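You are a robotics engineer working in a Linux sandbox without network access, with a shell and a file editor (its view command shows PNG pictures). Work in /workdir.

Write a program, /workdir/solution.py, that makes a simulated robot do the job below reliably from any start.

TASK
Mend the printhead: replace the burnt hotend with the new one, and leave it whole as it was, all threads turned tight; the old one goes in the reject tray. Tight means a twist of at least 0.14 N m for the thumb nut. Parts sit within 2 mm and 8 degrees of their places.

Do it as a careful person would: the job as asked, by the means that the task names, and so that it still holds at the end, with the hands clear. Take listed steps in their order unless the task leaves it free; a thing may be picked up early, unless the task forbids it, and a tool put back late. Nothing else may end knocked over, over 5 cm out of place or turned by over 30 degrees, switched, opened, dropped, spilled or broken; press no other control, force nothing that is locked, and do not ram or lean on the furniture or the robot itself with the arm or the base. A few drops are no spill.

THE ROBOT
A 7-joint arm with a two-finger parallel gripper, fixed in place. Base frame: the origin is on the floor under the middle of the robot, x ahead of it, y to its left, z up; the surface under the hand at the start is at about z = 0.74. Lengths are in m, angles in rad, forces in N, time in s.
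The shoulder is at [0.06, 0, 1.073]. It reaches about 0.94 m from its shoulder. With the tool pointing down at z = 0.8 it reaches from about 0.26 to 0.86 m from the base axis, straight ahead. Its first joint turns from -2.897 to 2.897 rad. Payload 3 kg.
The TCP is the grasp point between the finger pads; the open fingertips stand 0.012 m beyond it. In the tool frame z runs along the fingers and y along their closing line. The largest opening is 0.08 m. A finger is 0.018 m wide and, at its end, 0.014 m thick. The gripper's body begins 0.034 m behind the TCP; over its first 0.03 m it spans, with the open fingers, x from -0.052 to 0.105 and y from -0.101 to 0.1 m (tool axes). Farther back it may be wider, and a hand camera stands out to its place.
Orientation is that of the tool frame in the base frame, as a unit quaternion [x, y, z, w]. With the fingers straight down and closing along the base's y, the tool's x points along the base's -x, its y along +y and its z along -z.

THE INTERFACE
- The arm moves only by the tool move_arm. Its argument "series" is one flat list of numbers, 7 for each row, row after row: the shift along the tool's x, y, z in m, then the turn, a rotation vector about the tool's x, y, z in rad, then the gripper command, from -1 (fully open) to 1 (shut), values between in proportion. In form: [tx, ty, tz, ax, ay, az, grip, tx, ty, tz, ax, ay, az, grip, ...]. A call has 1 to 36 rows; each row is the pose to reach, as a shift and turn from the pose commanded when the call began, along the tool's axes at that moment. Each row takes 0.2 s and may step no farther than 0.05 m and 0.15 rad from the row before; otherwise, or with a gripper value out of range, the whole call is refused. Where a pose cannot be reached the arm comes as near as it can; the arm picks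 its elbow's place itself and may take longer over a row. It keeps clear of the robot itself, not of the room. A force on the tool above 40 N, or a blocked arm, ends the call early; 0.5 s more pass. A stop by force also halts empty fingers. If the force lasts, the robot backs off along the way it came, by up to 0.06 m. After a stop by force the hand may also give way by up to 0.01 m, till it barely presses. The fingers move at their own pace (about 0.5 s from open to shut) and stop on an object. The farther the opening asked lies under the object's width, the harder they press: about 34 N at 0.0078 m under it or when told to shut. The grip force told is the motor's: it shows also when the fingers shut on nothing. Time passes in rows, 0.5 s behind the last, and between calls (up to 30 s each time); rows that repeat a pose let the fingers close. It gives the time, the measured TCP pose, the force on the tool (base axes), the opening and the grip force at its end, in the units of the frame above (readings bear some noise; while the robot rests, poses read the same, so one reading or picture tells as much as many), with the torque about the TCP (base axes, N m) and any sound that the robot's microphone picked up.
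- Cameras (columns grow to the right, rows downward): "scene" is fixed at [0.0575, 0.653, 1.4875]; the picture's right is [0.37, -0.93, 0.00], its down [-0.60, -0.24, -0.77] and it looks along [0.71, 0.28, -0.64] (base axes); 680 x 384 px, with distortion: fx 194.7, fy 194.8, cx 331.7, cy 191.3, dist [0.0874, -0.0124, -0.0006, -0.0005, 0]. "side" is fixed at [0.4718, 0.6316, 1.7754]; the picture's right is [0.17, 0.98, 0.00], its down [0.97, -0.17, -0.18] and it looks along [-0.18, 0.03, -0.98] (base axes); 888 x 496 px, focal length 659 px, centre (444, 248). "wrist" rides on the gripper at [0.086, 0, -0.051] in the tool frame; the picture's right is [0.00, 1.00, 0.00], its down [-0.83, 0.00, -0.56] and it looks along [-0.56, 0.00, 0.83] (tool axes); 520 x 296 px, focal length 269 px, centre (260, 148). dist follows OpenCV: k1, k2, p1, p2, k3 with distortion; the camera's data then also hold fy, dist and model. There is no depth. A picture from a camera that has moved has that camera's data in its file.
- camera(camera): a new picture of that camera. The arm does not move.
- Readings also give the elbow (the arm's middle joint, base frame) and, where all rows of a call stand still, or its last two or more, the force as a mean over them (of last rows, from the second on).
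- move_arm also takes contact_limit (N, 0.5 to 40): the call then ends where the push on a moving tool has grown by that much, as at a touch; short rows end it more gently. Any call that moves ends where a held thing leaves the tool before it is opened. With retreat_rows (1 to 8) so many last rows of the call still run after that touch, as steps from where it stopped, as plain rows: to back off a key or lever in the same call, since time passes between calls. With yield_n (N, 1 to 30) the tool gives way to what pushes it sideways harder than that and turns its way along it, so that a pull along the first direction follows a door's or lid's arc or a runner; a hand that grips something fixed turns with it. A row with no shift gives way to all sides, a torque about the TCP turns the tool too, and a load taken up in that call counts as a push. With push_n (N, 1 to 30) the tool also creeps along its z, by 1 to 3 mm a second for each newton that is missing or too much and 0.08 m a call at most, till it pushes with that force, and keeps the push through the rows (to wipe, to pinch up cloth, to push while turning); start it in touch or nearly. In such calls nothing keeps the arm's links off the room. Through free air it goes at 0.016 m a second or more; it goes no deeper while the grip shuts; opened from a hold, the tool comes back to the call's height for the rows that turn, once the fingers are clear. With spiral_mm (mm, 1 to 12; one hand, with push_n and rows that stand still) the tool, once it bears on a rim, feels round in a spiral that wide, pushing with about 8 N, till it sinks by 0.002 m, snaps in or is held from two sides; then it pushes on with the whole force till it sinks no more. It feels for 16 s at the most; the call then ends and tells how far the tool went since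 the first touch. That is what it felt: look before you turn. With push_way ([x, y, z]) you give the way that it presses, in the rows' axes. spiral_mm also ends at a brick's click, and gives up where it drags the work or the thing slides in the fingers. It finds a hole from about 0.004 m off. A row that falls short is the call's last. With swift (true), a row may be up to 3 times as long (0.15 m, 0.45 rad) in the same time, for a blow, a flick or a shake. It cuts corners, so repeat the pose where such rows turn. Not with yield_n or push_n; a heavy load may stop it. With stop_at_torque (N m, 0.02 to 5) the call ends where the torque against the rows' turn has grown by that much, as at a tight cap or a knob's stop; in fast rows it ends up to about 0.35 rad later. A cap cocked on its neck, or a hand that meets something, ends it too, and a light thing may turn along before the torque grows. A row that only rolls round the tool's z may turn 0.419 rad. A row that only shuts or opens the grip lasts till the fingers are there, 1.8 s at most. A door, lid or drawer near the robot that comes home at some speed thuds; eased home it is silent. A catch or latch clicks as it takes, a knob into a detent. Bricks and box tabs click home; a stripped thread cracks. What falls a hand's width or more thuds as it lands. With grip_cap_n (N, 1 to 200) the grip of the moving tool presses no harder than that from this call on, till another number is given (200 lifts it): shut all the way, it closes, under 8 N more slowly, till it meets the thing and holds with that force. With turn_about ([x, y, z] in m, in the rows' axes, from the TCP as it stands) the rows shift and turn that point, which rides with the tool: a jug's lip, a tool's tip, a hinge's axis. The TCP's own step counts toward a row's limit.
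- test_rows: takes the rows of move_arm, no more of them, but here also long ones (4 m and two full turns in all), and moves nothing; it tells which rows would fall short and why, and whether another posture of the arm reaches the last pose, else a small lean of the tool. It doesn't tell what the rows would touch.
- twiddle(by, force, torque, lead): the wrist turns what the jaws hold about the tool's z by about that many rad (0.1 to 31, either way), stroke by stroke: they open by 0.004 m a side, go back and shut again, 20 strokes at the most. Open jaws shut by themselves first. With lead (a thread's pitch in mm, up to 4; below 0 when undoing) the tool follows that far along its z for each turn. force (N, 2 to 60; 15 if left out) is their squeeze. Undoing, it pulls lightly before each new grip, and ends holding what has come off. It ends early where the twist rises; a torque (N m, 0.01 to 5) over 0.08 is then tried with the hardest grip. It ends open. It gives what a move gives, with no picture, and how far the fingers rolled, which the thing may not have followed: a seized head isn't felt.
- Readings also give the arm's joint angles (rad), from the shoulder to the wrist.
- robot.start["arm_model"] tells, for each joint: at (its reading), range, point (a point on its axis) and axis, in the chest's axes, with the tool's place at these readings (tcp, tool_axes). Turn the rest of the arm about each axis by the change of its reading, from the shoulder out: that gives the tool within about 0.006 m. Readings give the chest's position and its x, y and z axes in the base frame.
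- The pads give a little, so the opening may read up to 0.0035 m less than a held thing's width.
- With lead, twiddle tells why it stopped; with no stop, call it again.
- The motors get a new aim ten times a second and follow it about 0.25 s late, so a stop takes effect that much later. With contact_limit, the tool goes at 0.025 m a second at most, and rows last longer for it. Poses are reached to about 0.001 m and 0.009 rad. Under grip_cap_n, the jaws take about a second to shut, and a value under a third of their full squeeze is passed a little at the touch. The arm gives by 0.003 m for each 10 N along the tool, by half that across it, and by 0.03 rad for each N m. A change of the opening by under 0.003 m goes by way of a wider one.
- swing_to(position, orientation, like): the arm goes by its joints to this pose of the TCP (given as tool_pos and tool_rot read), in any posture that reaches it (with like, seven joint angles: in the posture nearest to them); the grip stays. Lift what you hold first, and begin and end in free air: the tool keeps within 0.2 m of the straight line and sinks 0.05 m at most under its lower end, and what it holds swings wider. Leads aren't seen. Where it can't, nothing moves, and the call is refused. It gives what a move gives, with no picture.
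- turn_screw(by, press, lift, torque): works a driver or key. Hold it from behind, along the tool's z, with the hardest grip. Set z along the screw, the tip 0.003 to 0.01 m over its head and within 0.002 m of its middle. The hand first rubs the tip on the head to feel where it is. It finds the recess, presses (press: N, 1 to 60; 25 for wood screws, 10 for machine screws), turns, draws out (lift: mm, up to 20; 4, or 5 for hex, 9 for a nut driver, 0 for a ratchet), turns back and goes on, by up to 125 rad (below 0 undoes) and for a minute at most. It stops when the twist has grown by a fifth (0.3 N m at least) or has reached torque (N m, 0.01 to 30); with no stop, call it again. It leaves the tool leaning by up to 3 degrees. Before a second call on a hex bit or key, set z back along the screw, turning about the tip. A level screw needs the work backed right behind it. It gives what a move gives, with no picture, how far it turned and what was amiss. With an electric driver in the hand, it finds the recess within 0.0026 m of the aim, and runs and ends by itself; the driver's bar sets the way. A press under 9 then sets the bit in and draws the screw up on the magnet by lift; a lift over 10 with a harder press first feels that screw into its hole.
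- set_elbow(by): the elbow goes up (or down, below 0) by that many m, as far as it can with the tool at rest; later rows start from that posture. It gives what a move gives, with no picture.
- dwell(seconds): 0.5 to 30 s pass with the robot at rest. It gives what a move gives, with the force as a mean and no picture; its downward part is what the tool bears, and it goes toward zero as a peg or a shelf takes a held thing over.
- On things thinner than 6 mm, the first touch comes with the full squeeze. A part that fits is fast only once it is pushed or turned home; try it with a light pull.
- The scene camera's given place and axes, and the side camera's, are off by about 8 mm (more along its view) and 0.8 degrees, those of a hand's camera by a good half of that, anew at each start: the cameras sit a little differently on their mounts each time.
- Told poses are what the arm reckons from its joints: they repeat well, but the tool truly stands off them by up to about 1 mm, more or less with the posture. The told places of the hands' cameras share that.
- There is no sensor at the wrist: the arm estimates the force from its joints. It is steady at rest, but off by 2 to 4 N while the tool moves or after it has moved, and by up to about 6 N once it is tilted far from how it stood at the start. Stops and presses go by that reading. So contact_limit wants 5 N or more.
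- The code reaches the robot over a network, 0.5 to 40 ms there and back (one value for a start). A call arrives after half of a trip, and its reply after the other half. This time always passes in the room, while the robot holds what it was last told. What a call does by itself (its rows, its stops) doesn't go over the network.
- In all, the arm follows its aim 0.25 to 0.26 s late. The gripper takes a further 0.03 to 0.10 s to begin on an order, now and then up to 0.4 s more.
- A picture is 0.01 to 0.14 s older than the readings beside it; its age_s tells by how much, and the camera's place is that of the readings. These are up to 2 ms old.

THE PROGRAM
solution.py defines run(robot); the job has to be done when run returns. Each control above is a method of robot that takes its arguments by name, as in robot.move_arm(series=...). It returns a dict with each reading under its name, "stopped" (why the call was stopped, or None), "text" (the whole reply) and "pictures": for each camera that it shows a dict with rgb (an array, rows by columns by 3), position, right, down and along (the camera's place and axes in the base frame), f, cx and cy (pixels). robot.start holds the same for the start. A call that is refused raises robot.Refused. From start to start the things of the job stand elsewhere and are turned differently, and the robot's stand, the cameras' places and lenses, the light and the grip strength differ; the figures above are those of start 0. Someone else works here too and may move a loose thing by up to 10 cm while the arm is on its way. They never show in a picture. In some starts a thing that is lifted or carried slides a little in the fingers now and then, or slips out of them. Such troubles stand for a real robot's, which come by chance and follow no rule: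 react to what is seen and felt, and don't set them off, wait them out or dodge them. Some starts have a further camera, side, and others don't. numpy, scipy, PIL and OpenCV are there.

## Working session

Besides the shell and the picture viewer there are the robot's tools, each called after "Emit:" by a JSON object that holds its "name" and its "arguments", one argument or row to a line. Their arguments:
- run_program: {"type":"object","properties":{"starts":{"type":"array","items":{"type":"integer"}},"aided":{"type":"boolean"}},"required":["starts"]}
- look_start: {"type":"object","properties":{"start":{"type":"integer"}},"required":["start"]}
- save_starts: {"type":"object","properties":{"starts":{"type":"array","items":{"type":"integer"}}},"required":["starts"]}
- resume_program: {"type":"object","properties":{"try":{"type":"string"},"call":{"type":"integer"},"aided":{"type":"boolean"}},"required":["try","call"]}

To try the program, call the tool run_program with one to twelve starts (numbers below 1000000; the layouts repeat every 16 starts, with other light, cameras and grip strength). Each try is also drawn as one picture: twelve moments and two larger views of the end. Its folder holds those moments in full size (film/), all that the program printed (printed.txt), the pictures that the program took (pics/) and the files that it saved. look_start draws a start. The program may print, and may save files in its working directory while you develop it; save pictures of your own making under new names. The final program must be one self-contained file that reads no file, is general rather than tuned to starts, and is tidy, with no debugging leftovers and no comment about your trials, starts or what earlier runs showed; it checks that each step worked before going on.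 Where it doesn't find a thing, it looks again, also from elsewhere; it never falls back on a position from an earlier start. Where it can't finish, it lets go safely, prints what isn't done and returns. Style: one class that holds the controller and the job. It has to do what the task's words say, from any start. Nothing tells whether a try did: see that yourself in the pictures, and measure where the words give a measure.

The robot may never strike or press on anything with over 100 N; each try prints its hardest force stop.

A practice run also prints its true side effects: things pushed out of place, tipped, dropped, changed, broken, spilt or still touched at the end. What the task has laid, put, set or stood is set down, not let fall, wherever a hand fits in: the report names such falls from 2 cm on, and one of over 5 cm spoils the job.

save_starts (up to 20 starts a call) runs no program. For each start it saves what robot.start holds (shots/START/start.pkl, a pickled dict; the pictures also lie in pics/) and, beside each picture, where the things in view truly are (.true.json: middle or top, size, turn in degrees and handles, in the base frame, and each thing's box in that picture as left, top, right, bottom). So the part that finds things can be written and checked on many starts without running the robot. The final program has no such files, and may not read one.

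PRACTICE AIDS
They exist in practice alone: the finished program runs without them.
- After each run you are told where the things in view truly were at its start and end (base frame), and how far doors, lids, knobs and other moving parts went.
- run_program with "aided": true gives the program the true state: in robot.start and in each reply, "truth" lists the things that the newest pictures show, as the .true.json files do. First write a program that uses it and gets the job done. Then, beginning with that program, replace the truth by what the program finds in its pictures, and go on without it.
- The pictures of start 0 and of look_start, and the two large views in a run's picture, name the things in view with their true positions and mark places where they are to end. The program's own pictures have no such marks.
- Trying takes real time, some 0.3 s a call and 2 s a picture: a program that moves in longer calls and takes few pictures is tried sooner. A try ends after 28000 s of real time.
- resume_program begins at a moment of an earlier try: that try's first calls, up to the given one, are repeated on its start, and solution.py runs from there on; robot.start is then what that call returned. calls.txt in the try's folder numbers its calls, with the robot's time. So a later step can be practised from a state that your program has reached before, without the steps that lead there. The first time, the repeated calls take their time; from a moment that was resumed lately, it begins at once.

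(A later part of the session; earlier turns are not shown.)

Emit:
{"name": "resume_program", "arguments": {
  "try": "018_start13",
  "call": 543
}}

```text
start 13: the program ran to its end; ended at 2291 s after 843 calls; force stops 0; side effects: none; picture: runs/021_start13/film.png
truly, at the start (base frame, m): new hotend middle [0.259, 0.507, 0.762], turned 139.0 degrees; hotend clamp middle [0.455, 0.54, 0.783], turned -45.0 degrees; cooling fan middle [0.435, 0.521, 0.792], turned -45.0 degrees; slatted cowl middle [0.44, 0.525, 0.791], turned -45.0 degrees; thumb nut middle [0.432, 0.566, 0.8], turned -45.0 degrees; thumb nut middle [0.449, 0.484, 0.8], turned -45.0 degrees; head tray top [0.567, 0.494, 0.744], turned -35.0 degrees; levelling knob middle [-0.104, 0.479, 0.747], turned 45.0 degrees; levelling knob middle [-0.164, 0.419, 0.747], turned 45.0 degrees; levelling knob middle [-0.161, 0.535, 0.747], turned 45.0 degrees; hotend rest middle [0.285, 0.564, 0.752], turned -83.0 degrees; levelling knob middle [-0.221, 0.475, 0.747], turned 45.0 degrees; rail wheel middle [-0.175, 0.628, 0.745], turned 45.0 degrees; rail wheel middle [-0.214, 0.589, 0.745], turned 45.0 degrees; rail wheel middle [-0.253, 0.55, 0.745], turned 45.0 degrees
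truly, at the end (base frame, m): new hotend middle [0.44, 0.525, 0.776], turned -45.0 degrees; hotend clamp middle [0.455, 0.541, 0.783], turned -45.0 degrees; cooling fan middle [0.436, 0.521, 0.792], turned -45.0 degrees; slatted cowl middle [0.441, 0.525, 0.791], turned -45.0 degrees; thumb nut middle [0.432, 0.566, 0.8], turned 144.0 degrees; thumb nut middle [0.374, 0.439, 0.75], turned -170.0 degrees; burnt hotend middle [0.571, 0.493, 0.755], turned -45.0 degrees; head tray top [0.567, 0.495, 0.744], turned -35.0 degrees; hotend rest middle [0.285, 0.564, 0.752], turned -83.0 degrees; reject tray middle [0.567, 0.495, 0.752], turned -35.0 degrees; planet gear middle [0.64, 0.308, 0.747], turned -11.0 degrees; printhead leaflet middle [0.617, 0.702, 0.873], turned -46.0 degrees; planet gear middle [0.704, 0.265, 0.747], turned -28.0 degrees
Trying to fit the front thumb nut: the front thumb nut is not where it was
Trying to fit the front thumb nut: the front thumb nut does not come to lie upright
Trying to fit the front thumb nut: the front thumb nut does not come to lie upright
Trying to fit the front thumb nut: the front thumb nut does not come to lie upright
Trying to fit the front thumb nut: the front thumb nut does not come to lie upright
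Trying to fit the front thumb nut: the front thumb nut does not come to lie upright
Trying to fit the front thumb nut: the front thumb nut does not come to lie upright
Trying to fit the front thumb nut: the front thumb nut slipped out of the fingers
Not done: fit the front thumb nut; check the reject tray
```

```bash
cd /workdir; grep -vE "refine|recognise|look|feel|aim|best_fit" runs/021_start13/trace.txt | cut -c1-190
```

```text
==== fit the front thumb nut call 0 t 945.1
> fit(front thumb nut) call 0
  > fetch(front thumb nut) call 0
    plan_grasp(front thumb nut) = G(tool([-0.2, -114.7, 30.2] yaw 90.3 lean 0.6) w21.4 c0.00 True)
    > pick(front thumb nut, G(tool([-0.2, -114.7, 30.2] yaw 90.3 lean 0.6) w21.4 c0.00 True)) call 0
      > take_hold(front thumb nut, G(tool([-0.2, -114.7, 30.2] yaw 90.3 lean 0.6) w21.4 c0.00 True)) call 0
        confirm(front thumb nut, .) = False pic 0
      ! take_hold: the front thumb nut is not where it was
> fit(front thumb nut) call 3
  > fetch(front thumb nut) call 3
    > locate(front thumb nut) call 3
      > measure(front thumb nut, tool([-30.4, -115.6, 28.3] yaw -135.2 lean 1.1), [9]) call 5
      measure() = tool([-30.3, -116.1, 29.0] yaw -101.2 lean 1.5)
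    plan_grasp(front thumb nut) = G(tool([-29.7, -118.4, 17.7] yaw 101.4 lean 20.0) w21.2 c1.52 False)
    > pick(front thumb nut, G(tool([-29.7, -118.4, 17.7] yaw 101.4 lean 20.0) w21.2 c1.52 False)) call 9
      > take_hold(front thumb nut, G(tool([-29.7, -118.4, 17.7] yaw 101.4 lean 20.0) w21.2 c1.52 False)) call 9
        confirm(front thumb nut, .) = True pic 4
        shut(20) = 0.0208
      inspect(front thumb nut) = . in_hand [-6.88, -0.26, -10.72] [-176.7, -19.1, 172.8] pic 5
    > set_down(front thumb nut, [120]) call 22
      plan_placing(front thumb nut, [120]) = tool([0.0, -100.7, 18.3] yaw -90.0 lean 50.0)
      inspect(front thumb nut) = . in_hand [-7.48, -0.37, -11.26] [-176.8, -20.1, 173.9] pic 6
    > locate(front thumb nut) call 30
      > measure(front thumb nut, pose([1.6, -121.3, 6.1] zxy [179.8, 77.9, -0.1]), [9]) call 33
      measure() = pose([1.2, -122.7, 9.8] zxy [104.3, 84.9, 74.5])
    plan_grasp(front thumb nut) = G(tool([2.0, -99.7, 17.0] yaw 89.0 lean 2.6) w21.2 c0.72 False)
    > pick(front thumb nut, G(tool([2.0, -99.7, 17.0] yaw 89.0 lean 2.6) w21.2 c0.72 False)) call 37
      > take_hold(front thumb nut, G(tool([2.0, -99.7, 17.0] yaw 89.0 lean 2.6) w21.2 c0.72 False)) call 37
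        confirm(front thumb nut, .) = True pic 10
        shut(20) = 0.0205
      inspect(front thumb nut) = . in_hand [22.7, -0.21, 6.43] [-78.7, -84.1, -101.4] pic 11
    > set_down(front thumb nut, [120]) call 50
      plan_placing(front thumb nut, [120]) = tool([-0.2, -109.9, 21.2] yaw 90.0 lean 25.0)
      inspect(front thumb nut) = . in_hand [22.91, -0.37, 6.6] [-81.3, -85.1, -99.2] pic 12
    > locate(front thumb nut) call 57
      > measure(front thumb nut, pose([0.3, -123.1, 6.0] zxy [179.7, 77.9, 0.0]), [9]) call 59
      measure() = pose([0.2, -125.0, 9.9] zxy [150.7, 87.7, 28.8])
    plan_grasp(front thumb nut) = G(tool([0.3, -102.0, 15.4] yaw 89.5 lean 1.1) w21.4 c0.14 False)
    > pick(front thumb nut, G(tool([0.3, -102.0, 15.4] yaw 89.5 lean 1.1) w21.4 c0.14 False)) call 63
      > take_hold(front thumb nut, G(tool([0.3, -102.0, 15.4] yaw 89.5 lean 1.1) w21.4 c0.14 False)) call 63
        confirm(front thumb nut, .) = True pic 16
        shut(20) = 0.0205
      inspect(front thumb nut) = . in_hand [22.8, -0.02, 5.17] [5.7, -88.2, 174.6] pic 17
    > set_down(front thumb nut, [120]) call 72
      plan_placing(front thumb nut, [120]) = tool([-0.1, -109.2, 20.1] yaw 90.0 lean 25.0)
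      inspect(front thumb nut) = . in_hand [23.0, -0.2, 5.21] [-61.2, -88.2, -119.0] pic 18
    > locate(front thumb nut) call 79
      > measure(front thumb nut, pose([-0.6, -124.5, 6.1] zxy [-180.0, 77.9, -0.1]), [9]) call 81
      measure() = pose([-0.4, -125.7, 9.5] zxy [112.9, 84.5, 66.8])
    plan_grasp(front thumb nut) = G(tool([-0.0, -102.7, 17.0] yaw 89.9 lean 2.4) w21.2 c0.71 False)
    > pick(front thumb nut, G(tool([-0.0, -102.7, 17.0] yaw 89.9 lean 2.4) w21.2 c0.71 False)) call 85
      > take_hold(front thumb nut, G(tool([-0.0, -102.7, 17.0] yaw 89.9 lean 2.4) w21.2 c0.71 False)) call 85
        confirm(front thumb nut, .) = True pic 22
        shut(20) = 0.0205
      inspect(front thumb nut) = . in_hand [22.11, -0.17, 6.49] [-77.9, -82.7, -102.1] pic 23
    > set_down(front thumb nut, [120]) call 97
      plan_placing(front thumb nut, [120]) = tool([-0.2, -110.5, 21.0] yaw 90.0 lean 25.0)
      inspect(front thumb nut) = . in_hand [22.37, 0.06, 6.04] [-105.1, -83.2, -74.8] pic 24
    > locate(front thumb nut) call 104
      > measure(front thumb nut, pose([-0.4, -124.1, 5.7] zxy [179.8, 77.7, -0.1]), [9]) call 106
      measure() = pose([-0.3, -125.7, 9.4] zxy [153.5, 87.5, 26.0])
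    plan_grasp(front thumb nut) = G(tool([-0.3, -102.7, 17.0] yaw 89.4 lean 1.1) w21.4 c0.64 False)
    > pick(front thumb nut, G(tool([-0.3, -102.7, 17.0] yaw 89.4 lean 1.1) w21.4 c0.64 False)) call 110
      > take_hold(front thumb nut, G(tool([-0.3, -102.7, 17.0] yaw 89.4 lean 1.1) w21.4 c0.64 False)) call 110
        confirm(front thumb nut, .) = True pic 28
        shut(20) = 0.0205
      inspect(front thumb nut) = . in_hand [22.3, 0.1, 6.67] [-16.4, -87.9, -163.3] pic 29
    > set_down(front thumb nut, [120]) call 123
      plan_placing(front thumb nut, [120]) = tool([0.0, -110.3, 21.3] yaw 90.0 lean 25.0)
      inspect(front thumb nut) = . in_hand [22.45, 0.01, 7.04] [-10.2, -87.3, -169.7] pic 30
  ! fetch: the front thumb nut does not come to lie upright
> fit(front thumb nut) call 130
  > fetch(front thumb nut) call 130
    > locate(front thumb nut) call 130
      > measure(front thumb nut, pose([0.3, -127.2, 5.7] zxy [-179.4, 76.2, -0.1]), [9]) call 132
      measure() = pose([0.6, -126.9, 4.9] zxy [175.3, 73.1, 5.4])
    plan_grasp(front thumb nut) = G(tool([0.1, -104.9, 16.3] yaw 90.5 lean 1.6) w21.4 c0.17 False)
    > pick(front thumb nut, G(tool([0.1, -104.9, 16.3] yaw 90.5 lean 1.6) w21.4 c0.17 False)) call 136
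      > take_hold(front thumb nut, G(tool([0.1, -104.9, 16.3] yaw 90.5 lean 1.6) w21.4 c0.17 False)) call 136
        confirm(front thumb nut, .) = True pic 34
        shut(20) = 0.0205
      inspect(front thumb nut) = . in_hand [21.52, 0.26, 10.15] [1.7, -74.5, 178.9] pic 35
    > set_down(front thumb nut, [120]) call 149
      plan_placing(front thumb nut, [120]) = tool([0.1, -110.6, 23.2] yaw 90.0 lean 25.0)
      inspect(front thumb nut) = . in_hand [21.6, 0.06, 10.03] [1.6, -75.2, 178.6] pic 36
    > locate(front thumb nut) call 156
      > measure(front thumb nut, pose([1.3, -127.4, 5.8] zxy [-179.6, 76.0, -0.0]), [9]) call 158
      measure() = pose([1.4, -127.1, 4.8] zxy [-175.8, 73.2, -3.3])
    plan_grasp(front thumb nut) = G(tool([1.2, -105.1, 16.1] yaw 91.1 lean 0.9) w21.4 c0.13 False)
    > pick(front thumb nut, G(tool([1.2, -105.1, 16.1] yaw 91.1 lean 0.9) w21.4 c0.13 False)) call 162
      > take_hold(front thumb nut, G(tool([1.2, -105.1, 16.1] yaw 91.1 lean 0.9) w21.4 c0.13 False)) call 162
        confirm(front thumb nut, .) = True pic 40
        shut(20) = 0.0205
      inspect(front thumb nut) = . in_hand [22.18, 0.21, 10.66] [-0.8, -74.3, -178.5] pic 41
    > set_down(front thumb nut, [120]) call 171
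      plan_placing(front thumb nut, [120]) = tool([0.1, -110.2, 24.0] yaw 90.0 lean 25.0)
      inspect(front thumb nut) = . in_hand [22.2, 0.16, 10.66] [-1.7, -74.4, -177.6] pic 42
    > locate(front thumb nut) call 178
      > measure(front thumb nut, pose([2.0, -121.2, 5.9] zxy [-179.5, 78.0, -0.0]), [9]) call 180
      measure() = pose([2.2, -122.5, 9.2] zxy [176.5, 87.0, 3.3])
    plan_grasp(front thumb nut) = G(tool([2.3, -99.6, 15.1] yaw 89.9 lean 0.2) w21.4 c0.09 False)
    > pick(front thumb nut, G(tool([2.3, -99.6, 15.1] yaw 89.9 lean 0.2) w21.4 c0.09 False)) call 184
      > take_hold(front thumb nut, G(tool([2.3, -99.6, 15.1] yaw 89.9 lean 0.2) w21.4 c0.09 False)) call 184
        confirm(front thumb nut, .) = True pic 46
        shut(20) = 0.0203
      inspect(front thumb nut) = . in_hand [22.63, 0.09, 4.74] [-67.5, -87.4, -111.8] pic 47
    > set_down(front thumb nut, [120]) call 197
      plan_placing(front thumb nut, [120]) = tool([-0.1, -109.3, 19.7] yaw 90.0 lean 25.0)
      inspect(front thumb nut) = . in_hand [22.78, -0.13, 4.16] [-119.0, -85.5, -60.8] pic 48
    > locate(front thumb nut) call 204
      > measure(front thumb nut, pose([1.9, -123.7, 5.9] zxy [-179.0, 77.8, 0.0]), [9]) call 206
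      measure() = pose([2.0, -125.3, 9.4] zxy [101.4, 81.7, 79.2])
    plan_grasp(front thumb nut) = G(tool([1.7, -102.3, 16.7] yaw 90.7 lean 0.6) w21.2 c0.62 False)
    > pick(front thumb nut, G(tool([1.7, -102.3, 16.7] yaw 90.7 lean 0.6) w21.2 c0.62 False)) call 210
      > take_hold(front thumb nut, G(tool([1.7, -102.3, 16.7] yaw 90.7 lean 0.6) w21.2 c0.62 False)) call 210
        confirm(front thumb nut, .) = True pic 52
        shut(20) = 0.0205
      inspect(front thumb nut) = . in_hand [22.64, -0.04, 6.69] [-74.9, -83.1, -104.5] pic 53
    > set_down(front thumb nut, [120]) call 222
      plan_placing(front thumb nut, [120]) = tool([-0.2, -110.0, 21.4] yaw 90.0 lean 25.0)
      inspect(front thumb nut) = . in_hand [22.8, -0.05, 6.72] [-78.6, -84.7, -101.1] pic 54
    > locate(front thumb nut) call 229
      > measure(front thumb nut, pose([0.4, -128.2, 5.7] zxy [-179.4, 76.5, -0.1]), [9]) call 231
      measure() = pose([0.5, -128.2, 5.1] zxy [-177.3, 73.6, -1.3])
    plan_grasp(front thumb nut) = G(tool([0.0, -106.1, 16.3] yaw 91.4 lean 0.4) w21.4 c0.10 False)
    > pick(front thumb nut, G(tool([0.0, -106.1, 16.3] yaw 91.4 lean 0.4) w21.4 c0.10 False)) call 235
      > take_hold(front thumb nut, G(tool([0.0, -106.1, 16.3] yaw 91.4 lean 0.4) w21.4 c0.10 False)) call 235
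        confirm(front thumb nut, .) = True pic 58
        shut(20) = 0.0205
      inspect(front thumb nut) = . in_hand [21.04, -0.09, 11.7] [-2.4, -69.4, -177.8] pic 59
    > set_down(front thumb nut, [120]) call 247
      plan_placing(front thumb nut, [120]) = tool([-0.0, -110.9, 24.0] yaw 90.0 lean 25.0)
      inspect(front thumb nut) = . in_hand [21.54, 0.11, 12.09] [-0.2, -70.2, -179.3] pic 60
  ! fetch: the front thumb nut does not come to lie upright
> fit(front thumb nut) call 254
  > fetch(front thumb nut) call 254
    > locate(front thumb nut) call 254
      > measure(front thumb nut, pose([-0.2, -126.5, 6.0] zxy [179.9, 76.6, -0.0]), [9]) call 256
      measure() = pose([0.2, -126.3, 5.3] zxy [174.8, 72.7, 6.1])
    plan_grasp(front thumb nut) = G(tool([-0.5, -104.3, 16.7] yaw 90.7 lean 1.8) w21.4 c0.18 False)
    > pick(front thumb nut, G(tool([-0.5, -104.3, 16.7] yaw 90.7 lean 1.8) w21.4 c0.18 False)) call 260
      > take_hold(front thumb nut, G(tool([-0.5, -104.3, 16.7] yaw 90.7 lean 1.8) w21.4 c0.18 False)) call 260
        confirm(front thumb nut, .) = True pic 64
        shut(20) = 0.0205
      inspect(front thumb nut) = . in_hand [21.96, -0.36, 11.0] [-3.8, -72.2, -176.5] pic 65
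    > set_down(front thumb nut, [120]) call 271
      plan_placing(front thumb nut, [120]) = tool([-0.2, -110.2, 24.0] yaw 90.0 lean 25.0)
      inspect(front thumb nut) = . in_hand [21.96, -0.43, 11.18] [-3.0, -71.7, -177.5] pic 66
    > locate(front thumb nut) call 278
      > measure(front thumb nut, pose([-6.2, -123.0, 6.0] zxy [-178.9, 78.0, -0.0]), [9]) call 280
      measure() = pose([-5.9, -124.6, 9.6] zxy [-131.4, 87.2, -47.5])
    plan_grasp(front thumb nut) = G(tool([-6.1, -101.6, 17.1] yaw 91.1 lean 2.1) w21.4 c0.69 False)
    > pick(front thumb nut, G(tool([-6.1, -101.6, 17.1] yaw 91.1 lean 2.1) w21.4 c0.69 False)) call 284
      > take_hold(front thumb nut, G(tool([-6.1, -101.6, 17.1] yaw 91.1 lean 2.1) w21.4 c0.69 False)) call 284
        confirm(front thumb nut, .) = True pic 70
        shut(20) = 0.0205
      inspect(front thumb nut) = . in_hand [22.62, -0.29, 6.62] [-13.7, -88.7, -166.3] pic 71
    > set_down(front thumb nut, [120]) call 297
      plan_placing(front thumb nut, [120]) = tool([-0.3, -110.1, 21.4] yaw 90.0 lean 25.0)
      inspect(front thumb nut) = . in_hand [22.87, -0.13, 6.09] [-127.7, -86.3, -52.4] pic 72
    > locate(front thumb nut) call 304
      > measure(front thumb nut, pose([-1.0, -124.0, 5.9] zxy [-178.8, 78.0, 0.0]), [9]) call 306
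      measure() = pose([-1.0, -125.6, 9.4] zxy [103.2, 80.9, 77.7])
    plan_grasp(front thumb nut) = G(tool([-1.6, -102.6, 16.9] yaw 91.1 lean 1.4) w21.2 c0.66 False)
    > pick(front thumb nut, G(tool([-1.6, -102.6, 16.9] yaw 91.1 lean 1.4) w21.2 c0.66 False)) call 310
      > take_hold(front thumb nut, G(tool([-1.6, -102.6, 16.9] yaw 91.1 lean 1.4) w21.2 c0.66 False)) call 310
        confirm(front thumb nut, .) = True pic 76
        shut(20) = 0.0205
      inspect(front thumb nut) = . in_hand [22.34, 0.02, 6.96] [-76.2, -83.0, -103.3] pic 77
    > set_down(front thumb nut, [120]) call 323
      plan_placing(front thumb nut, [120]) = tool([-0.1, -110.4, 21.5] yaw 90.0 lean 25.0)
      inspect(front thumb nut) = . in_hand [22.54, -0.1, 7.33] [-70.0, -83.7, -109.6] pic 78
    > locate(front thumb nut) call 330
      > measure(front thumb nut, pose([0.7, -124.8, 6.0] zxy [-178.6, 77.9, -0.0]), [9]) call 332
      measure() = pose([0.6, -126.3, 9.4] zxy [-122.0, 86.7, -56.5])
    plan_grasp(front thumb nut) = G(tool([0.3, -103.4, 16.8] yaw 91.5 lean 2.7) w21.4 c0.73 False)
    > pick(front thumb nut, G(tool([0.3, -103.4, 16.8] yaw 91.5 lean 2.7) w21.4 c0.73 False)) call 336
      > take_hold(front thumb nut, G(tool([0.3, -103.4, 16.8] yaw 91.5 lean 2.7) w21.4 c0.73 False)) call 336
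        confirm(front thumb nut, .) = True pic 82
        shut(20) = 0.0205
      inspect(front thumb nut) = . in_hand [22.97, -0.44, 7.73] [-30.3, -88.1, -150.2] pic 83
    > set_down(front thumb nut, [120]) call 345
      plan_placing(front thumb nut, [120]) = tool([-0.3, -110.2, 22.5] yaw 90.0 lean 25.0)
      inspect(front thumb nut) = . in_hand [22.94, -0.42, 7.6] [-39.2, -88.3, -141.3] pic 84
    > locate(front thumb nut) call 352
      > measure(front thumb nut, pose([0.5, -123.9, 6.3] zxy [-179.0, 77.9, 0.1]), [9]) call 354
      measure() = pose([0.6, -124.9, 9.2] zxy [124.4, 86.8, 56.5])
    plan_grasp(front thumb nut) = G(tool([-0.1, -101.9, 16.6] yaw 90.9 lean 2.6) w21.4 c0.72 False)
    > pick(front thumb nut, G(tool([-0.1, -101.9, 16.6] yaw 90.9 lean 2.6) w21.4 c0.72 False)) call 358
      > take_hold(front thumb nut, G(tool([-0.1, -101.9, 16.6] yaw 90.9 lean 2.6) w21.4 c0.72 False)) call 358
        confirm(front thumb nut, .) = True pic 88
        shut(20) = 0.0205
      inspect(front thumb nut) = . in_hand [26.77, -0.1, 10.94] [-66.2, -88.3, -114.0] pic 89
    > set_down(front thumb nut, [120]) call 371
      plan_placing(front thumb nut, [120]) = tool([-0.0, -108.2, 27.1] yaw 90.0 lean 25.0)
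      inspect(front thumb nut) = . in_hand [26.24, -0.07, 11.71] [-61.9, -88.4, -118.4] pic 90
  ! fetch: the front thumb nut does not come to lie upright
> fit(front thumb nut) call 378
  > fetch(front thumb nut) call 378
    > locate(front thumb nut) call 378
      > measure(front thumb nut, pose([0.1, -120.6, 6.3] zxy [-177.9, 78.0, 0.0]), [9]) call 380
      measure() = pose([-0.2, -122.3, 9.3] zxy [-134.3, 87.1, -44.2])
    plan_grasp(front thumb nut) = G(tool([-0.5, -99.3, 16.8] yaw 91.6 lean 2.0) w21.4 c0.69 False)
< truncated lines 205-254 >
...> take_hold(front thumb nut, G(tool([0.8, -103.2, 17.1] yaw 89.7 lean 1.2) w21.4 c0.65 False)) call 473
        confirm(front thumb nut, .) = True pic 118
        shut(20) = 0.0205
      inspect(front thumb nut) = . in_hand [22.73, 0.13, 6.82] [-56.9, -86.8, -122.7] pic 119
    > set_down(front thumb nut, [120]) call 482
      plan_placing(front thumb nut, [120]) = tool([0.0, -110.0, 21.6] yaw 90.0 lean 25.0)
      inspect(front thumb nut) = . in_hand [23.06, 0.08, 6.42] [-111.0, -85.6, -68.8] pic 120
  ! fetch: the front thumb nut does not come to lie upright
> fit(front thumb nut) call 489
  > fetch(front thumb nut) call 489
    > locate(front thumb nut) call 489
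      > measure(front thumb nut, pose([-0.1, -128.3, 5.6] zxy [-179.7, 76.5, 0.0]), [9]) call 491
      measure() = pose([0.2, -127.8, 4.8] zxy [-175.4, 73.0, -3.4])
    plan_grasp(front thumb nut) = G(tool([-0.1, -105.8, 16.2] yaw 91.3 lean 1.0) w21.4 c0.13 False)
    > pick(front thumb nut, G(tool([-0.1, -105.8, 16.2] yaw 91.3 lean 1.0) w21.4 c0.13 False)) call 495
      > take_hold(front thumb nut, G(tool([-0.1, -105.8, 16.2] yaw 91.3 lean 1.0) w21.4 c0.13 False)) call 495
        confirm(front thumb nut, .) = True pic 124
        shut(20) = 0.0205
      inspect(front thumb nut) = . in_hand [21.83, -0.36, 9.9] [-0.3, -75.2, -180.0] pic 125
    > set_down(front thumb nut, [120]) call 506
      plan_placing(front thumb nut, [120]) = tool([-0.3, -110.4, 23.2] yaw 90.0 lean 25.0)
      inspect(front thumb nut) = . in_hand [21.91, -0.16, 9.59] [-4.7, -76.5, -175.2] pic 126
    > locate(front thumb nut) call 513
      > measure(front thumb nut, pose([1.3, -124.4, 6.1] zxy [-179.2, 78.0, 0.0]), [9]) call 515
      measure() = pose([1.4, -126.2, 10.0] zxy [159.6, 88.0, 21.1])
    plan_grasp(front thumb nut) = G(tool([1.1, -103.2, 15.5] yaw 90.7 lean 0.7) w21.4 c0.12 False)
    > pick(front thumb nut, G(tool([1.1, -103.2, 15.5] yaw 90.7 lean 0.7) w21.4 c0.12 False)) call 519
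      > take_hold(front thumb nut, G(tool([1.1, -103.2, 15.5] yaw 90.7 lean 0.7) w21.4 c0.12 False)) call 519
        confirm(front thumb nut, .) = True pic 130
        shut(20) = 0.0205
      inspect(front thumb nut) = . in_hand [22.4, -0.12, 5.04] [-48.0, -86.9, -131.6] pic 131
    > set_down(front thumb nut, [120]) call 531
      plan_placing(front thumb nut, [120]) = tool([-0.2, -109.5, 19.8] yaw 90.0 lean 25.0)
      inspect(front thumb nut) = . in_hand [22.75, -0.01, 4.61] [-118.1, -86.5, -61.4] pic 132
    > locate(front thumb nut) call 538
      > measure(front thumb nut, pose([-0.5, -127.5, 5.8] zxy [179.9, 76.3, 0.0]), [9]) call 540
      measure() = pose([-0.0, -126.9, 4.6] zxy [175.3, 72.7, 5.4])
    plan_grasp(front thumb nut) = G(tool([-0.6, -104.9, 16.1] yaw 90.5 lean 1.6) w21.4 c0.17 False)
    > pick(front thumb nut, G(tool([-0.6, -104.9, 16.1] yaw 90.5 lean 1.6) w21.4 c0.17 False)) call 544
      > take_hold(front thumb nut, G(tool([-0.6, -104.9, 16.1] yaw 90.5 lean 1.6) w21.4 c0.17 False)) call 544
        confirm(front thumb nut, .) = True pic 136
        shut(20) = 0.0205
      inspect(front thumb nut) = . in_hand [21.94, -0.63, 11.73] [-6.6, -71.7, -174.2] pic 137
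    > set_down(front thumb nut, [120]) call 553
      plan_placing(front thumb nut, [120]) = tool([-0.4, -110.5, 24.6] yaw 90.0 lean 25.0)
      inspect(front thumb nut) = . in_hand [22.35, -0.07, 10.96] [-5.6, -75.7, -174.0] pic 138
    > locate(front thumb nut) call 560
      > measure(front thumb nut, pose([1.2, -126.5, 5.7] zxy [-179.4, 76.3, 0.1]), [9]) call 562
      measure() = pose([1.6, -126.4, 4.5] zxy [171.6, 73.3, 9.3])
    plan_grasp(front thumb nut) = G(tool([0.8, -104.4, 17.7] yaw 90.5 lean 2.7) w21.4 c0.72 False)
    > pick(front thumb nut, G(tool([0.8, -104.4, 17.7] yaw 90.5 lean 2.7) w21.4 c0.72 False)) call 566
      > take_hold(front thumb nut, G(tool([0.8, -104.4, 17.7] yaw 90.5 lean 2.7) w21.4 c0.72 False)) call 566
        confirm(front thumb nut, .) = True pic 142
        shut(20) = 0.0205
      inspect(front thumb nut) = . in_hand [21.84, -0.28, 12.45] [-2.5, -74.4, -177.6] pic 143
    > set_down(front thumb nut, [120]) call 576
      plan_placing(front thumb nut, [120]) = tool([-0.2, -111.3, 25.4] yaw 90.0 lean 25.0)
      inspect(front thumb nut) = . in_hand [21.72, -0.05, 16.05] [-0.0, -63.5, -179.6] pic 144
    > locate(front thumb nut) call 583
      > measure(front thumb nut, pose([2.5, -122.9, 5.8] zxy [-179.1, 78.0, -0.0]), [9]) call 585
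      measure() = pose([1.7, -124.5, 9.1] zxy [-177.8, 87.1, -2.7])
    plan_grasp(front thumb nut) = G(tool([1.9, -101.6, 15.0] yaw 89.5 lean 0.1) w21.4 c0.09 False)
    > pick(front thumb nut, G(tool([1.9, -101.6, 15.0] yaw 89.5 lean 0.1) w21.4 c0.09 False)) call 589
      > take_hold(front thumb nut, G(tool([1.9, -101.6, 15.0] yaw 89.5 lean 0.1) w21.4 c0.09 False)) call 589
        confirm(front thumb nut, .) = True pic 148
        shut(20) = 0.0205
      inspect(front thumb nut) = . in_hand [22.72, 0.08, 5.5] [-45.4, -87.2, -134.2] pic 149
    > set_down(front thumb nut, [120]) call 602
      plan_placing(front thumb nut, [120]) = tool([0.0, -109.4, 20.4] yaw 90.0 lean 25.0)
      inspect(front thumb nut) = . in_hand [22.94, -0.16, 5.6] [-65.2, -87.0, -114.4] pic 150
  ! fetch: the front thumb nut does not come to lie upright
> fit(front thumb nut) call 609
  > fetch(front thumb nut) call 609
    > locate(front thumb nut) call 609
      > measure(front thumb nut, pose([0.3, -124.4, 6.2] zxy [179.4, 77.9, -0.0]), [9]) call 611
      measure() = pose([0.7, -125.7, 9.2] zxy [-162.6, 87.4, -17.3])
    plan_grasp(front thumb nut) = G(tool([0.7, -102.8, 16.9] yaw 90.2 lean 0.8) w21.4 c0.62 False)
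    > pick(front thumb nut, G(tool([0.7, -102.8, 16.9] yaw 90.2 lean 0.8) w21.4 c0.62 False)) call 615
      > take_hold(front thumb nut, G(tool([0.7, -102.8, 16.9] yaw 90.2 lean 0.8) w21.4 c0.62 False)) call 615
        confirm(front thumb nut, .) = True pic 154
        shut(20) = 0.0205
      inspect(front thumb nut) = . in_hand [22.72, -0.37, 7.16] [-45.6, -87.6, -134.7] pic 155
    > set_down(front thumb nut, [120]) call 627
      plan_placing(front thumb nut, [120]) = tool([-0.3, -110.2, 21.9] yaw 90.0 lean 25.0)
      inspect(front thumb nut) = . in_hand [22.89, -0.33, 7.44] [-50.0, -87.1, -130.4] pic 156
    > locate(front thumb nut) call 634
      > measure(front thumb nut, pose([-0.1, -123.8, 5.9] zxy [-179.7, 77.8, 0.0]), [9]) call 636
      measure() = pose([-0.3, -125.4, 10.6] zxy [133.2, 88.5, 46.7])
    plan_grasp(front thumb nut) = G(tool([-0.4, -102.4, 15.7] yaw 89.9 lean 1.1) w21.4 c0.14 False)
    > pick(front thumb nut, G(tool([-0.4, -102.4, 15.7] yaw 89.9 lean 1.1) w21.4 c0.14 False)) call 640
      > take_hold(front thumb nut, G(tool([-0.4, -102.4, 15.7] yaw 89.9 lean 1.1) w21.4 c0.14 False)) call 640
        confirm(front thumb nut, .) = True pic 160
        shut(20) = 0.0203
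      inspect(front thumb nut) = . in_hand [22.79, -0.0, 4.55] [-62.2, -87.0, -117.7] pic 161
    > set_down(front thumb nut, [120]) call 653
      plan_placing(front thumb nut, [120]) = tool([-0.0, -109.0, 19.6] yaw 90.0 lean 25.0)
      inspect(front thumb nut) = . in_hand [23.06, -0.24, 4.74] [-77.7, -86.3, -102.5] pic 162
    > locate(front thumb nut) call 660
      > measure(front thumb nut, pose([2.8, -123.0, 6.3] zxy [-175.2, 77.8, 0.1]), [9]) call 662
      measure() = pose([3.7, -123.6, 7.4] zxy [-153.2, 79.5, -18.5])
    plan_grasp(front thumb nut) = G(tool([0.9, -101.1, 18.0] yaw 98.6 lean 3.3) w21.4 c0.76 False)
    > pick(front thumb nut, G(tool([0.9, -101.1, 18.0] yaw 98.6 lean 3.3) w21.4 c0.76 False)) call 666
      > take_hold(front thumb nut, G(tool([0.9, -101.1, 18.0] yaw 98.6 lean 3.3) w21.4 c0.76 False)) call 666
        confirm(front thumb nut, .) = True pic 166
        shut(20) = 0.0208
      inspect(front thumb nut) = . in_hand [22.11, -0.48, 7.25] [-113.5, -86.6, -66.8] pic 167
    > set_down(front thumb nut, [120]) call 677
      plan_placing(front thumb nut, [120]) = tool([-0.4, -111.1, 21.9] yaw 90.0 lean 25.0)
      inspect(front thumb nut) = . in_hand [22.01, -0.68, 6.97] [-113.8, -85.2, -67.0] pic 168
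    > locate(front thumb nut) call 684
      > measure(front thumb nut, pose([0.1, -126.8, 5.9] zxy [177.7, 77.9, -0.0]), [9]) call 686
      measure() = pose([0.3, -128.3, 9.4] zxy [120.0, 87.2, 58.1])
    plan_grasp(front thumb nut) = G(tool([0.8, -105.3, 16.7] yaw 88.1 lean 2.4) w21.4 c0.71 False)
    > pick(front thumb nut, G(tool([0.8, -105.3, 16.7] yaw 88.1 lean 2.4) w21.4 c0.71 False)) call 690
      > take_hold(front thumb nut, G(tool([0.8, -105.3, 16.7] yaw 88.1 lean 2.4) w21.4 c0.71 False)) call 690
        confirm(front thumb nut, .) = True pic 172
        shut(20) = 0.0205
      inspect(front thumb nut) = . in_hand [22.33, 0.03, 6.49] [-28.1, -88.0, -152.0] pic 173
    > set_down(front thumb nut, [120]) call 699
      plan_placing(front thumb nut, [120]) = tool([0.1, -110.2, 21.1] yaw 90.0 lean 25.0)
      inspect(front thumb nut) = . in_hand [22.58, 0.13, 6.1] [-137.8, -88.4, -41.9] pic 174
    > locate(front thumb nut) call 706
      > measure(front thumb nut, pose([-0.0, -124.4, 6.3] zxy [179.3, 77.9, 0.0]), [9]) call 708
      measure() = pose([0.0, -125.5, 9.6] zxy [101.1, 82.7, 77.7])
    plan_grasp(front thumb nut) = G(tool([0.5, -102.5, 14.9] yaw 89.0 lean 0.3) w21.2 c0.10 False)
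    > pick(front thumb nut, G(tool([0.5, -102.5, 14.9] yaw 89.0 lean 0.3) w21.2 c0.10 False)) call 712
      > take_hold(front thumb nut, G(tool([0.5, -102.5, 14.9] yaw 89.0 lean 0.3) w21.2 c0.10 False)) call 712
        confirm(front thumb nut, .) = True pic 178
        shut(20) = 0.0203
      inspect(front thumb nut) = . in_hand [22.77, -0.17, 4.12] [-70.5, -84.4, -109.2] pic 179
    > set_down(front thumb nut, [120]) call 721
      plan_placing(front thumb nut, [120]) = tool([-0.2, -108.2, 17.7] yaw 90.0 lean 20.0)
      inspect(front thumb nut) = . in_hand [23.04, 0.11, 4.4] [-68.2, -86.0, -111.3] pic 180
  ! fetch: the front thumb nut does not come to lie upright
> fit(front thumb nut) call 728
  > fetch(front thumb nut) call 728
    > locate(front thumb nut) call 728
      > measure(front thumb nut, pose([-0.6, -125.4, 6.1] zxy [178.6, 78.1, 0.0]), [9]) call 730
      measure() = pose([-0.1, -126.9, 9.3] zxy [119.6, 86.8, 59.0])
    plan_grasp(front thumb nut) = G(tool([0.1, -103.9, 16.7] yaw 88.6 lean 2.7) w21.4 c0.72 False)
    > pick(front thumb nut, G(tool([0.1, -103.9, 16.7] yaw 88.6 lean 2.7) w21.4 c0.72 False)) call 734
      > take_hold(front thumb nut, G(tool([0.1, -103.9, 16.7] yaw 88.6 lean 2.7) w21.4 c0.72 False)) call 734
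        confirm(front thumb nut, .) = True pic 184
        shut(20) = 0.0205
      inspect(front thumb nut) = . in_hand [22.8, 0.5, 6.94] [-5.9, -88.2, -173.2] pic 185
    > set_down(front thumb nut, [120]) call 745
      plan_placing(front thumb nut, [120]) = tool([0.3, -110.0, 21.7] yaw 90.0 lean 25.0)
      inspect(front thumb nut) = . in_hand [22.84, -0.33, 7.06] [-14.6, -87.7, -165.7] pic 186
    > locate(front thumb nut) call 752
      > measure(front thumb nut, pose([0.5, -125.2, 6.1] zxy [-178.9, 78.0, 0.0]), [9]) call 754
      measure() = pose([0.4, -126.7, 9.6] zxy [134.8, 87.8, 45.8])
    plan_grasp(front thumb nut) = G(tool([-0.1, -103.8, 16.9] yaw 90.6 lean 1.6) w21.4 c0.67 False)
    > pick(front thumb nut, G(tool([-0.1, -103.8, 16.9] yaw 90.6 lean 1.6) w21.4 c0.67 False)) call 758
      > take_hold(front thumb nut, G(tool([-0.1, -103.8, 16.9] yaw 90.6 lean 1.6) w21.4 c0.67 False)) call 758
        confirm(front thumb nut, .) = True pic 190
        shut(20) = 0.0205
      inspect(front thumb nut) = . in_hand [22.85, 0.06, 6.65] [-8.0, -88.3, -171.8] pic 191
    > set_down(front thumb nut, [120]) call 768
      plan_placing(front thumb nut, [120]) = tool([0.0, -109.8, 21.5] yaw 90.0 lean 25.0)
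      inspect(front thumb nut) = . in_hand [23.21, -0.08, 6.42] [-114.4, -87.1, -65.3] pic 192
    > locate(front thumb nut) call 775
      > measure(front thumb nut, pose([-0.9, -128.1, 5.6] zxy [179.2, 76.1, 0.0]), [9]) call 777
      measure() = pose([0.0, -127.5, 4.4] zxy [-164.0, 72.0, -14.1])
    plan_grasp(front thumb nut) = G(tool([-0.8, -104.2, 17.9] yaw 90.0 lean 12.3) w21.2 c0.97 False)
    > pick(front thumb nut, G(tool([-0.8, -104.2, 17.9] yaw 90.0 lean 12.3) w21.2 c0.97 False)) call 781
      > take_hold(front thumb nut, G(tool([-0.8, -104.2, 17.9] yaw 90.0 lean 12.3) w21.2 c0.97 False)) call 781
        confirm(front thumb nut, .) = True pic 196
        shut(20) = 0.0205
      inspect(front thumb nut) = . in_hand [19.97, -0.41, 18.33] [11.4, -59.6, 165.8] pic 197
    > set_down(front thumb nut, [120]) call 794
      plan_placing(front thumb nut, [120]) = tool([-0.2, -114.0, 29.1] yaw 90.0 lean 30.0)
      inspect(front thumb nut) = . in_hand [19.95, -0.23, 18.91] [12.7, -57.7, 165.4] pic 198
    > locate(front thumb nut) call 801
      > measure(front thumb nut, pose([-0.1, -124.9, 6.2] zxy [-178.8, 78.0, 0.1]), [9]) call 803
      measure() = pose([-0.0, -126.1, 9.2] zxy [101.5, 82.4, 79.5])
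    plan_grasp(front thumb nut) = G(tool([-0.5, -103.1, 16.5] yaw 91.1 lean 0.0) w21.2 c0.58 False)
    > pick(front thumb nut, G(tool([-0.5, -103.1, 16.5] yaw 91.1 lean 0.0) w21.2 c0.58 False)) call 807
      > take_hold(front thumb nut, G(tool([-0.5, -103.1, 16.5] yaw 91.1 lean 0.0) w21.2 c0.58 False)) call 807
        confirm(front thumb nut, .) = True pic 202
        shut(20) = 0.0205
      inspect(front thumb nut) = . in_hand [21.96, 0.1, 5.63] [85.5, -68.2, 94.7] pic 203
    > set_down(front thumb nut, [120]) call 817
      plan_placing(front thumb nut, [120]) = tool([-0.0, -110.2, 20.2] yaw 90.0 lean 25.0)
      inspect(front thumb nut) = . in_hand [22.28, -0.0, 5.15] [95.5, -69.1, 85.1] pic 204
    > locate(front thumb nut) call 824
      > measure(front thumb nut, pose([-0.0, -125.0, 6.1] zxy [-179.8, 78.0, 0.0]), [9]) call 826
      measure() = pose([0.2, -126.8, 9.7] zxy [173.8, 87.9, 6.4])
    plan_grasp(front thumb nut) = G(tool([0.1, -103.8, 15.3] yaw 90.1 lean 0.2) w21.4 c0.10 False)
    > pick(front thumb nut, G(tool([0.1, -103.8, 15.3] yaw 90.1 lean 0.2) w21.4 c0.10 False)) call 830
      > take_hold(front thumb nut, G(tool([0.1, -103.8, 15.3] yaw 90.1 lean 0.2) w21.4 c0.10 False)) call 830
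        confirm(front thumb nut, .) = True pic 208
        shut(20) = 0.0205
      inspect(front thumb nut) = . in_hand [22.49, 0.25, 4.81] [86.8, -60.0, 93.3] pic 209
    > set_down(front thumb nut, [120]) call 840
      plan_placing(front thumb nut, [120]) = tool([0.1, -109.4, 19.6] yaw 90.0 lean 25.0)
      # move_arm call 841 t 2287.6 w 0.0 ['stopped in row 6: the held thing left the tool; the commanded pose is now the measured one']
    ! set_down: the front thumb nut slipped out of the fingers
==== withdraw call 842 t 2289.1
> withdraw() call 842
end time 2290.8 head [0.44044381 0.52500951 0.739     ] corr [ 4.1  1.5 -3.8]
```

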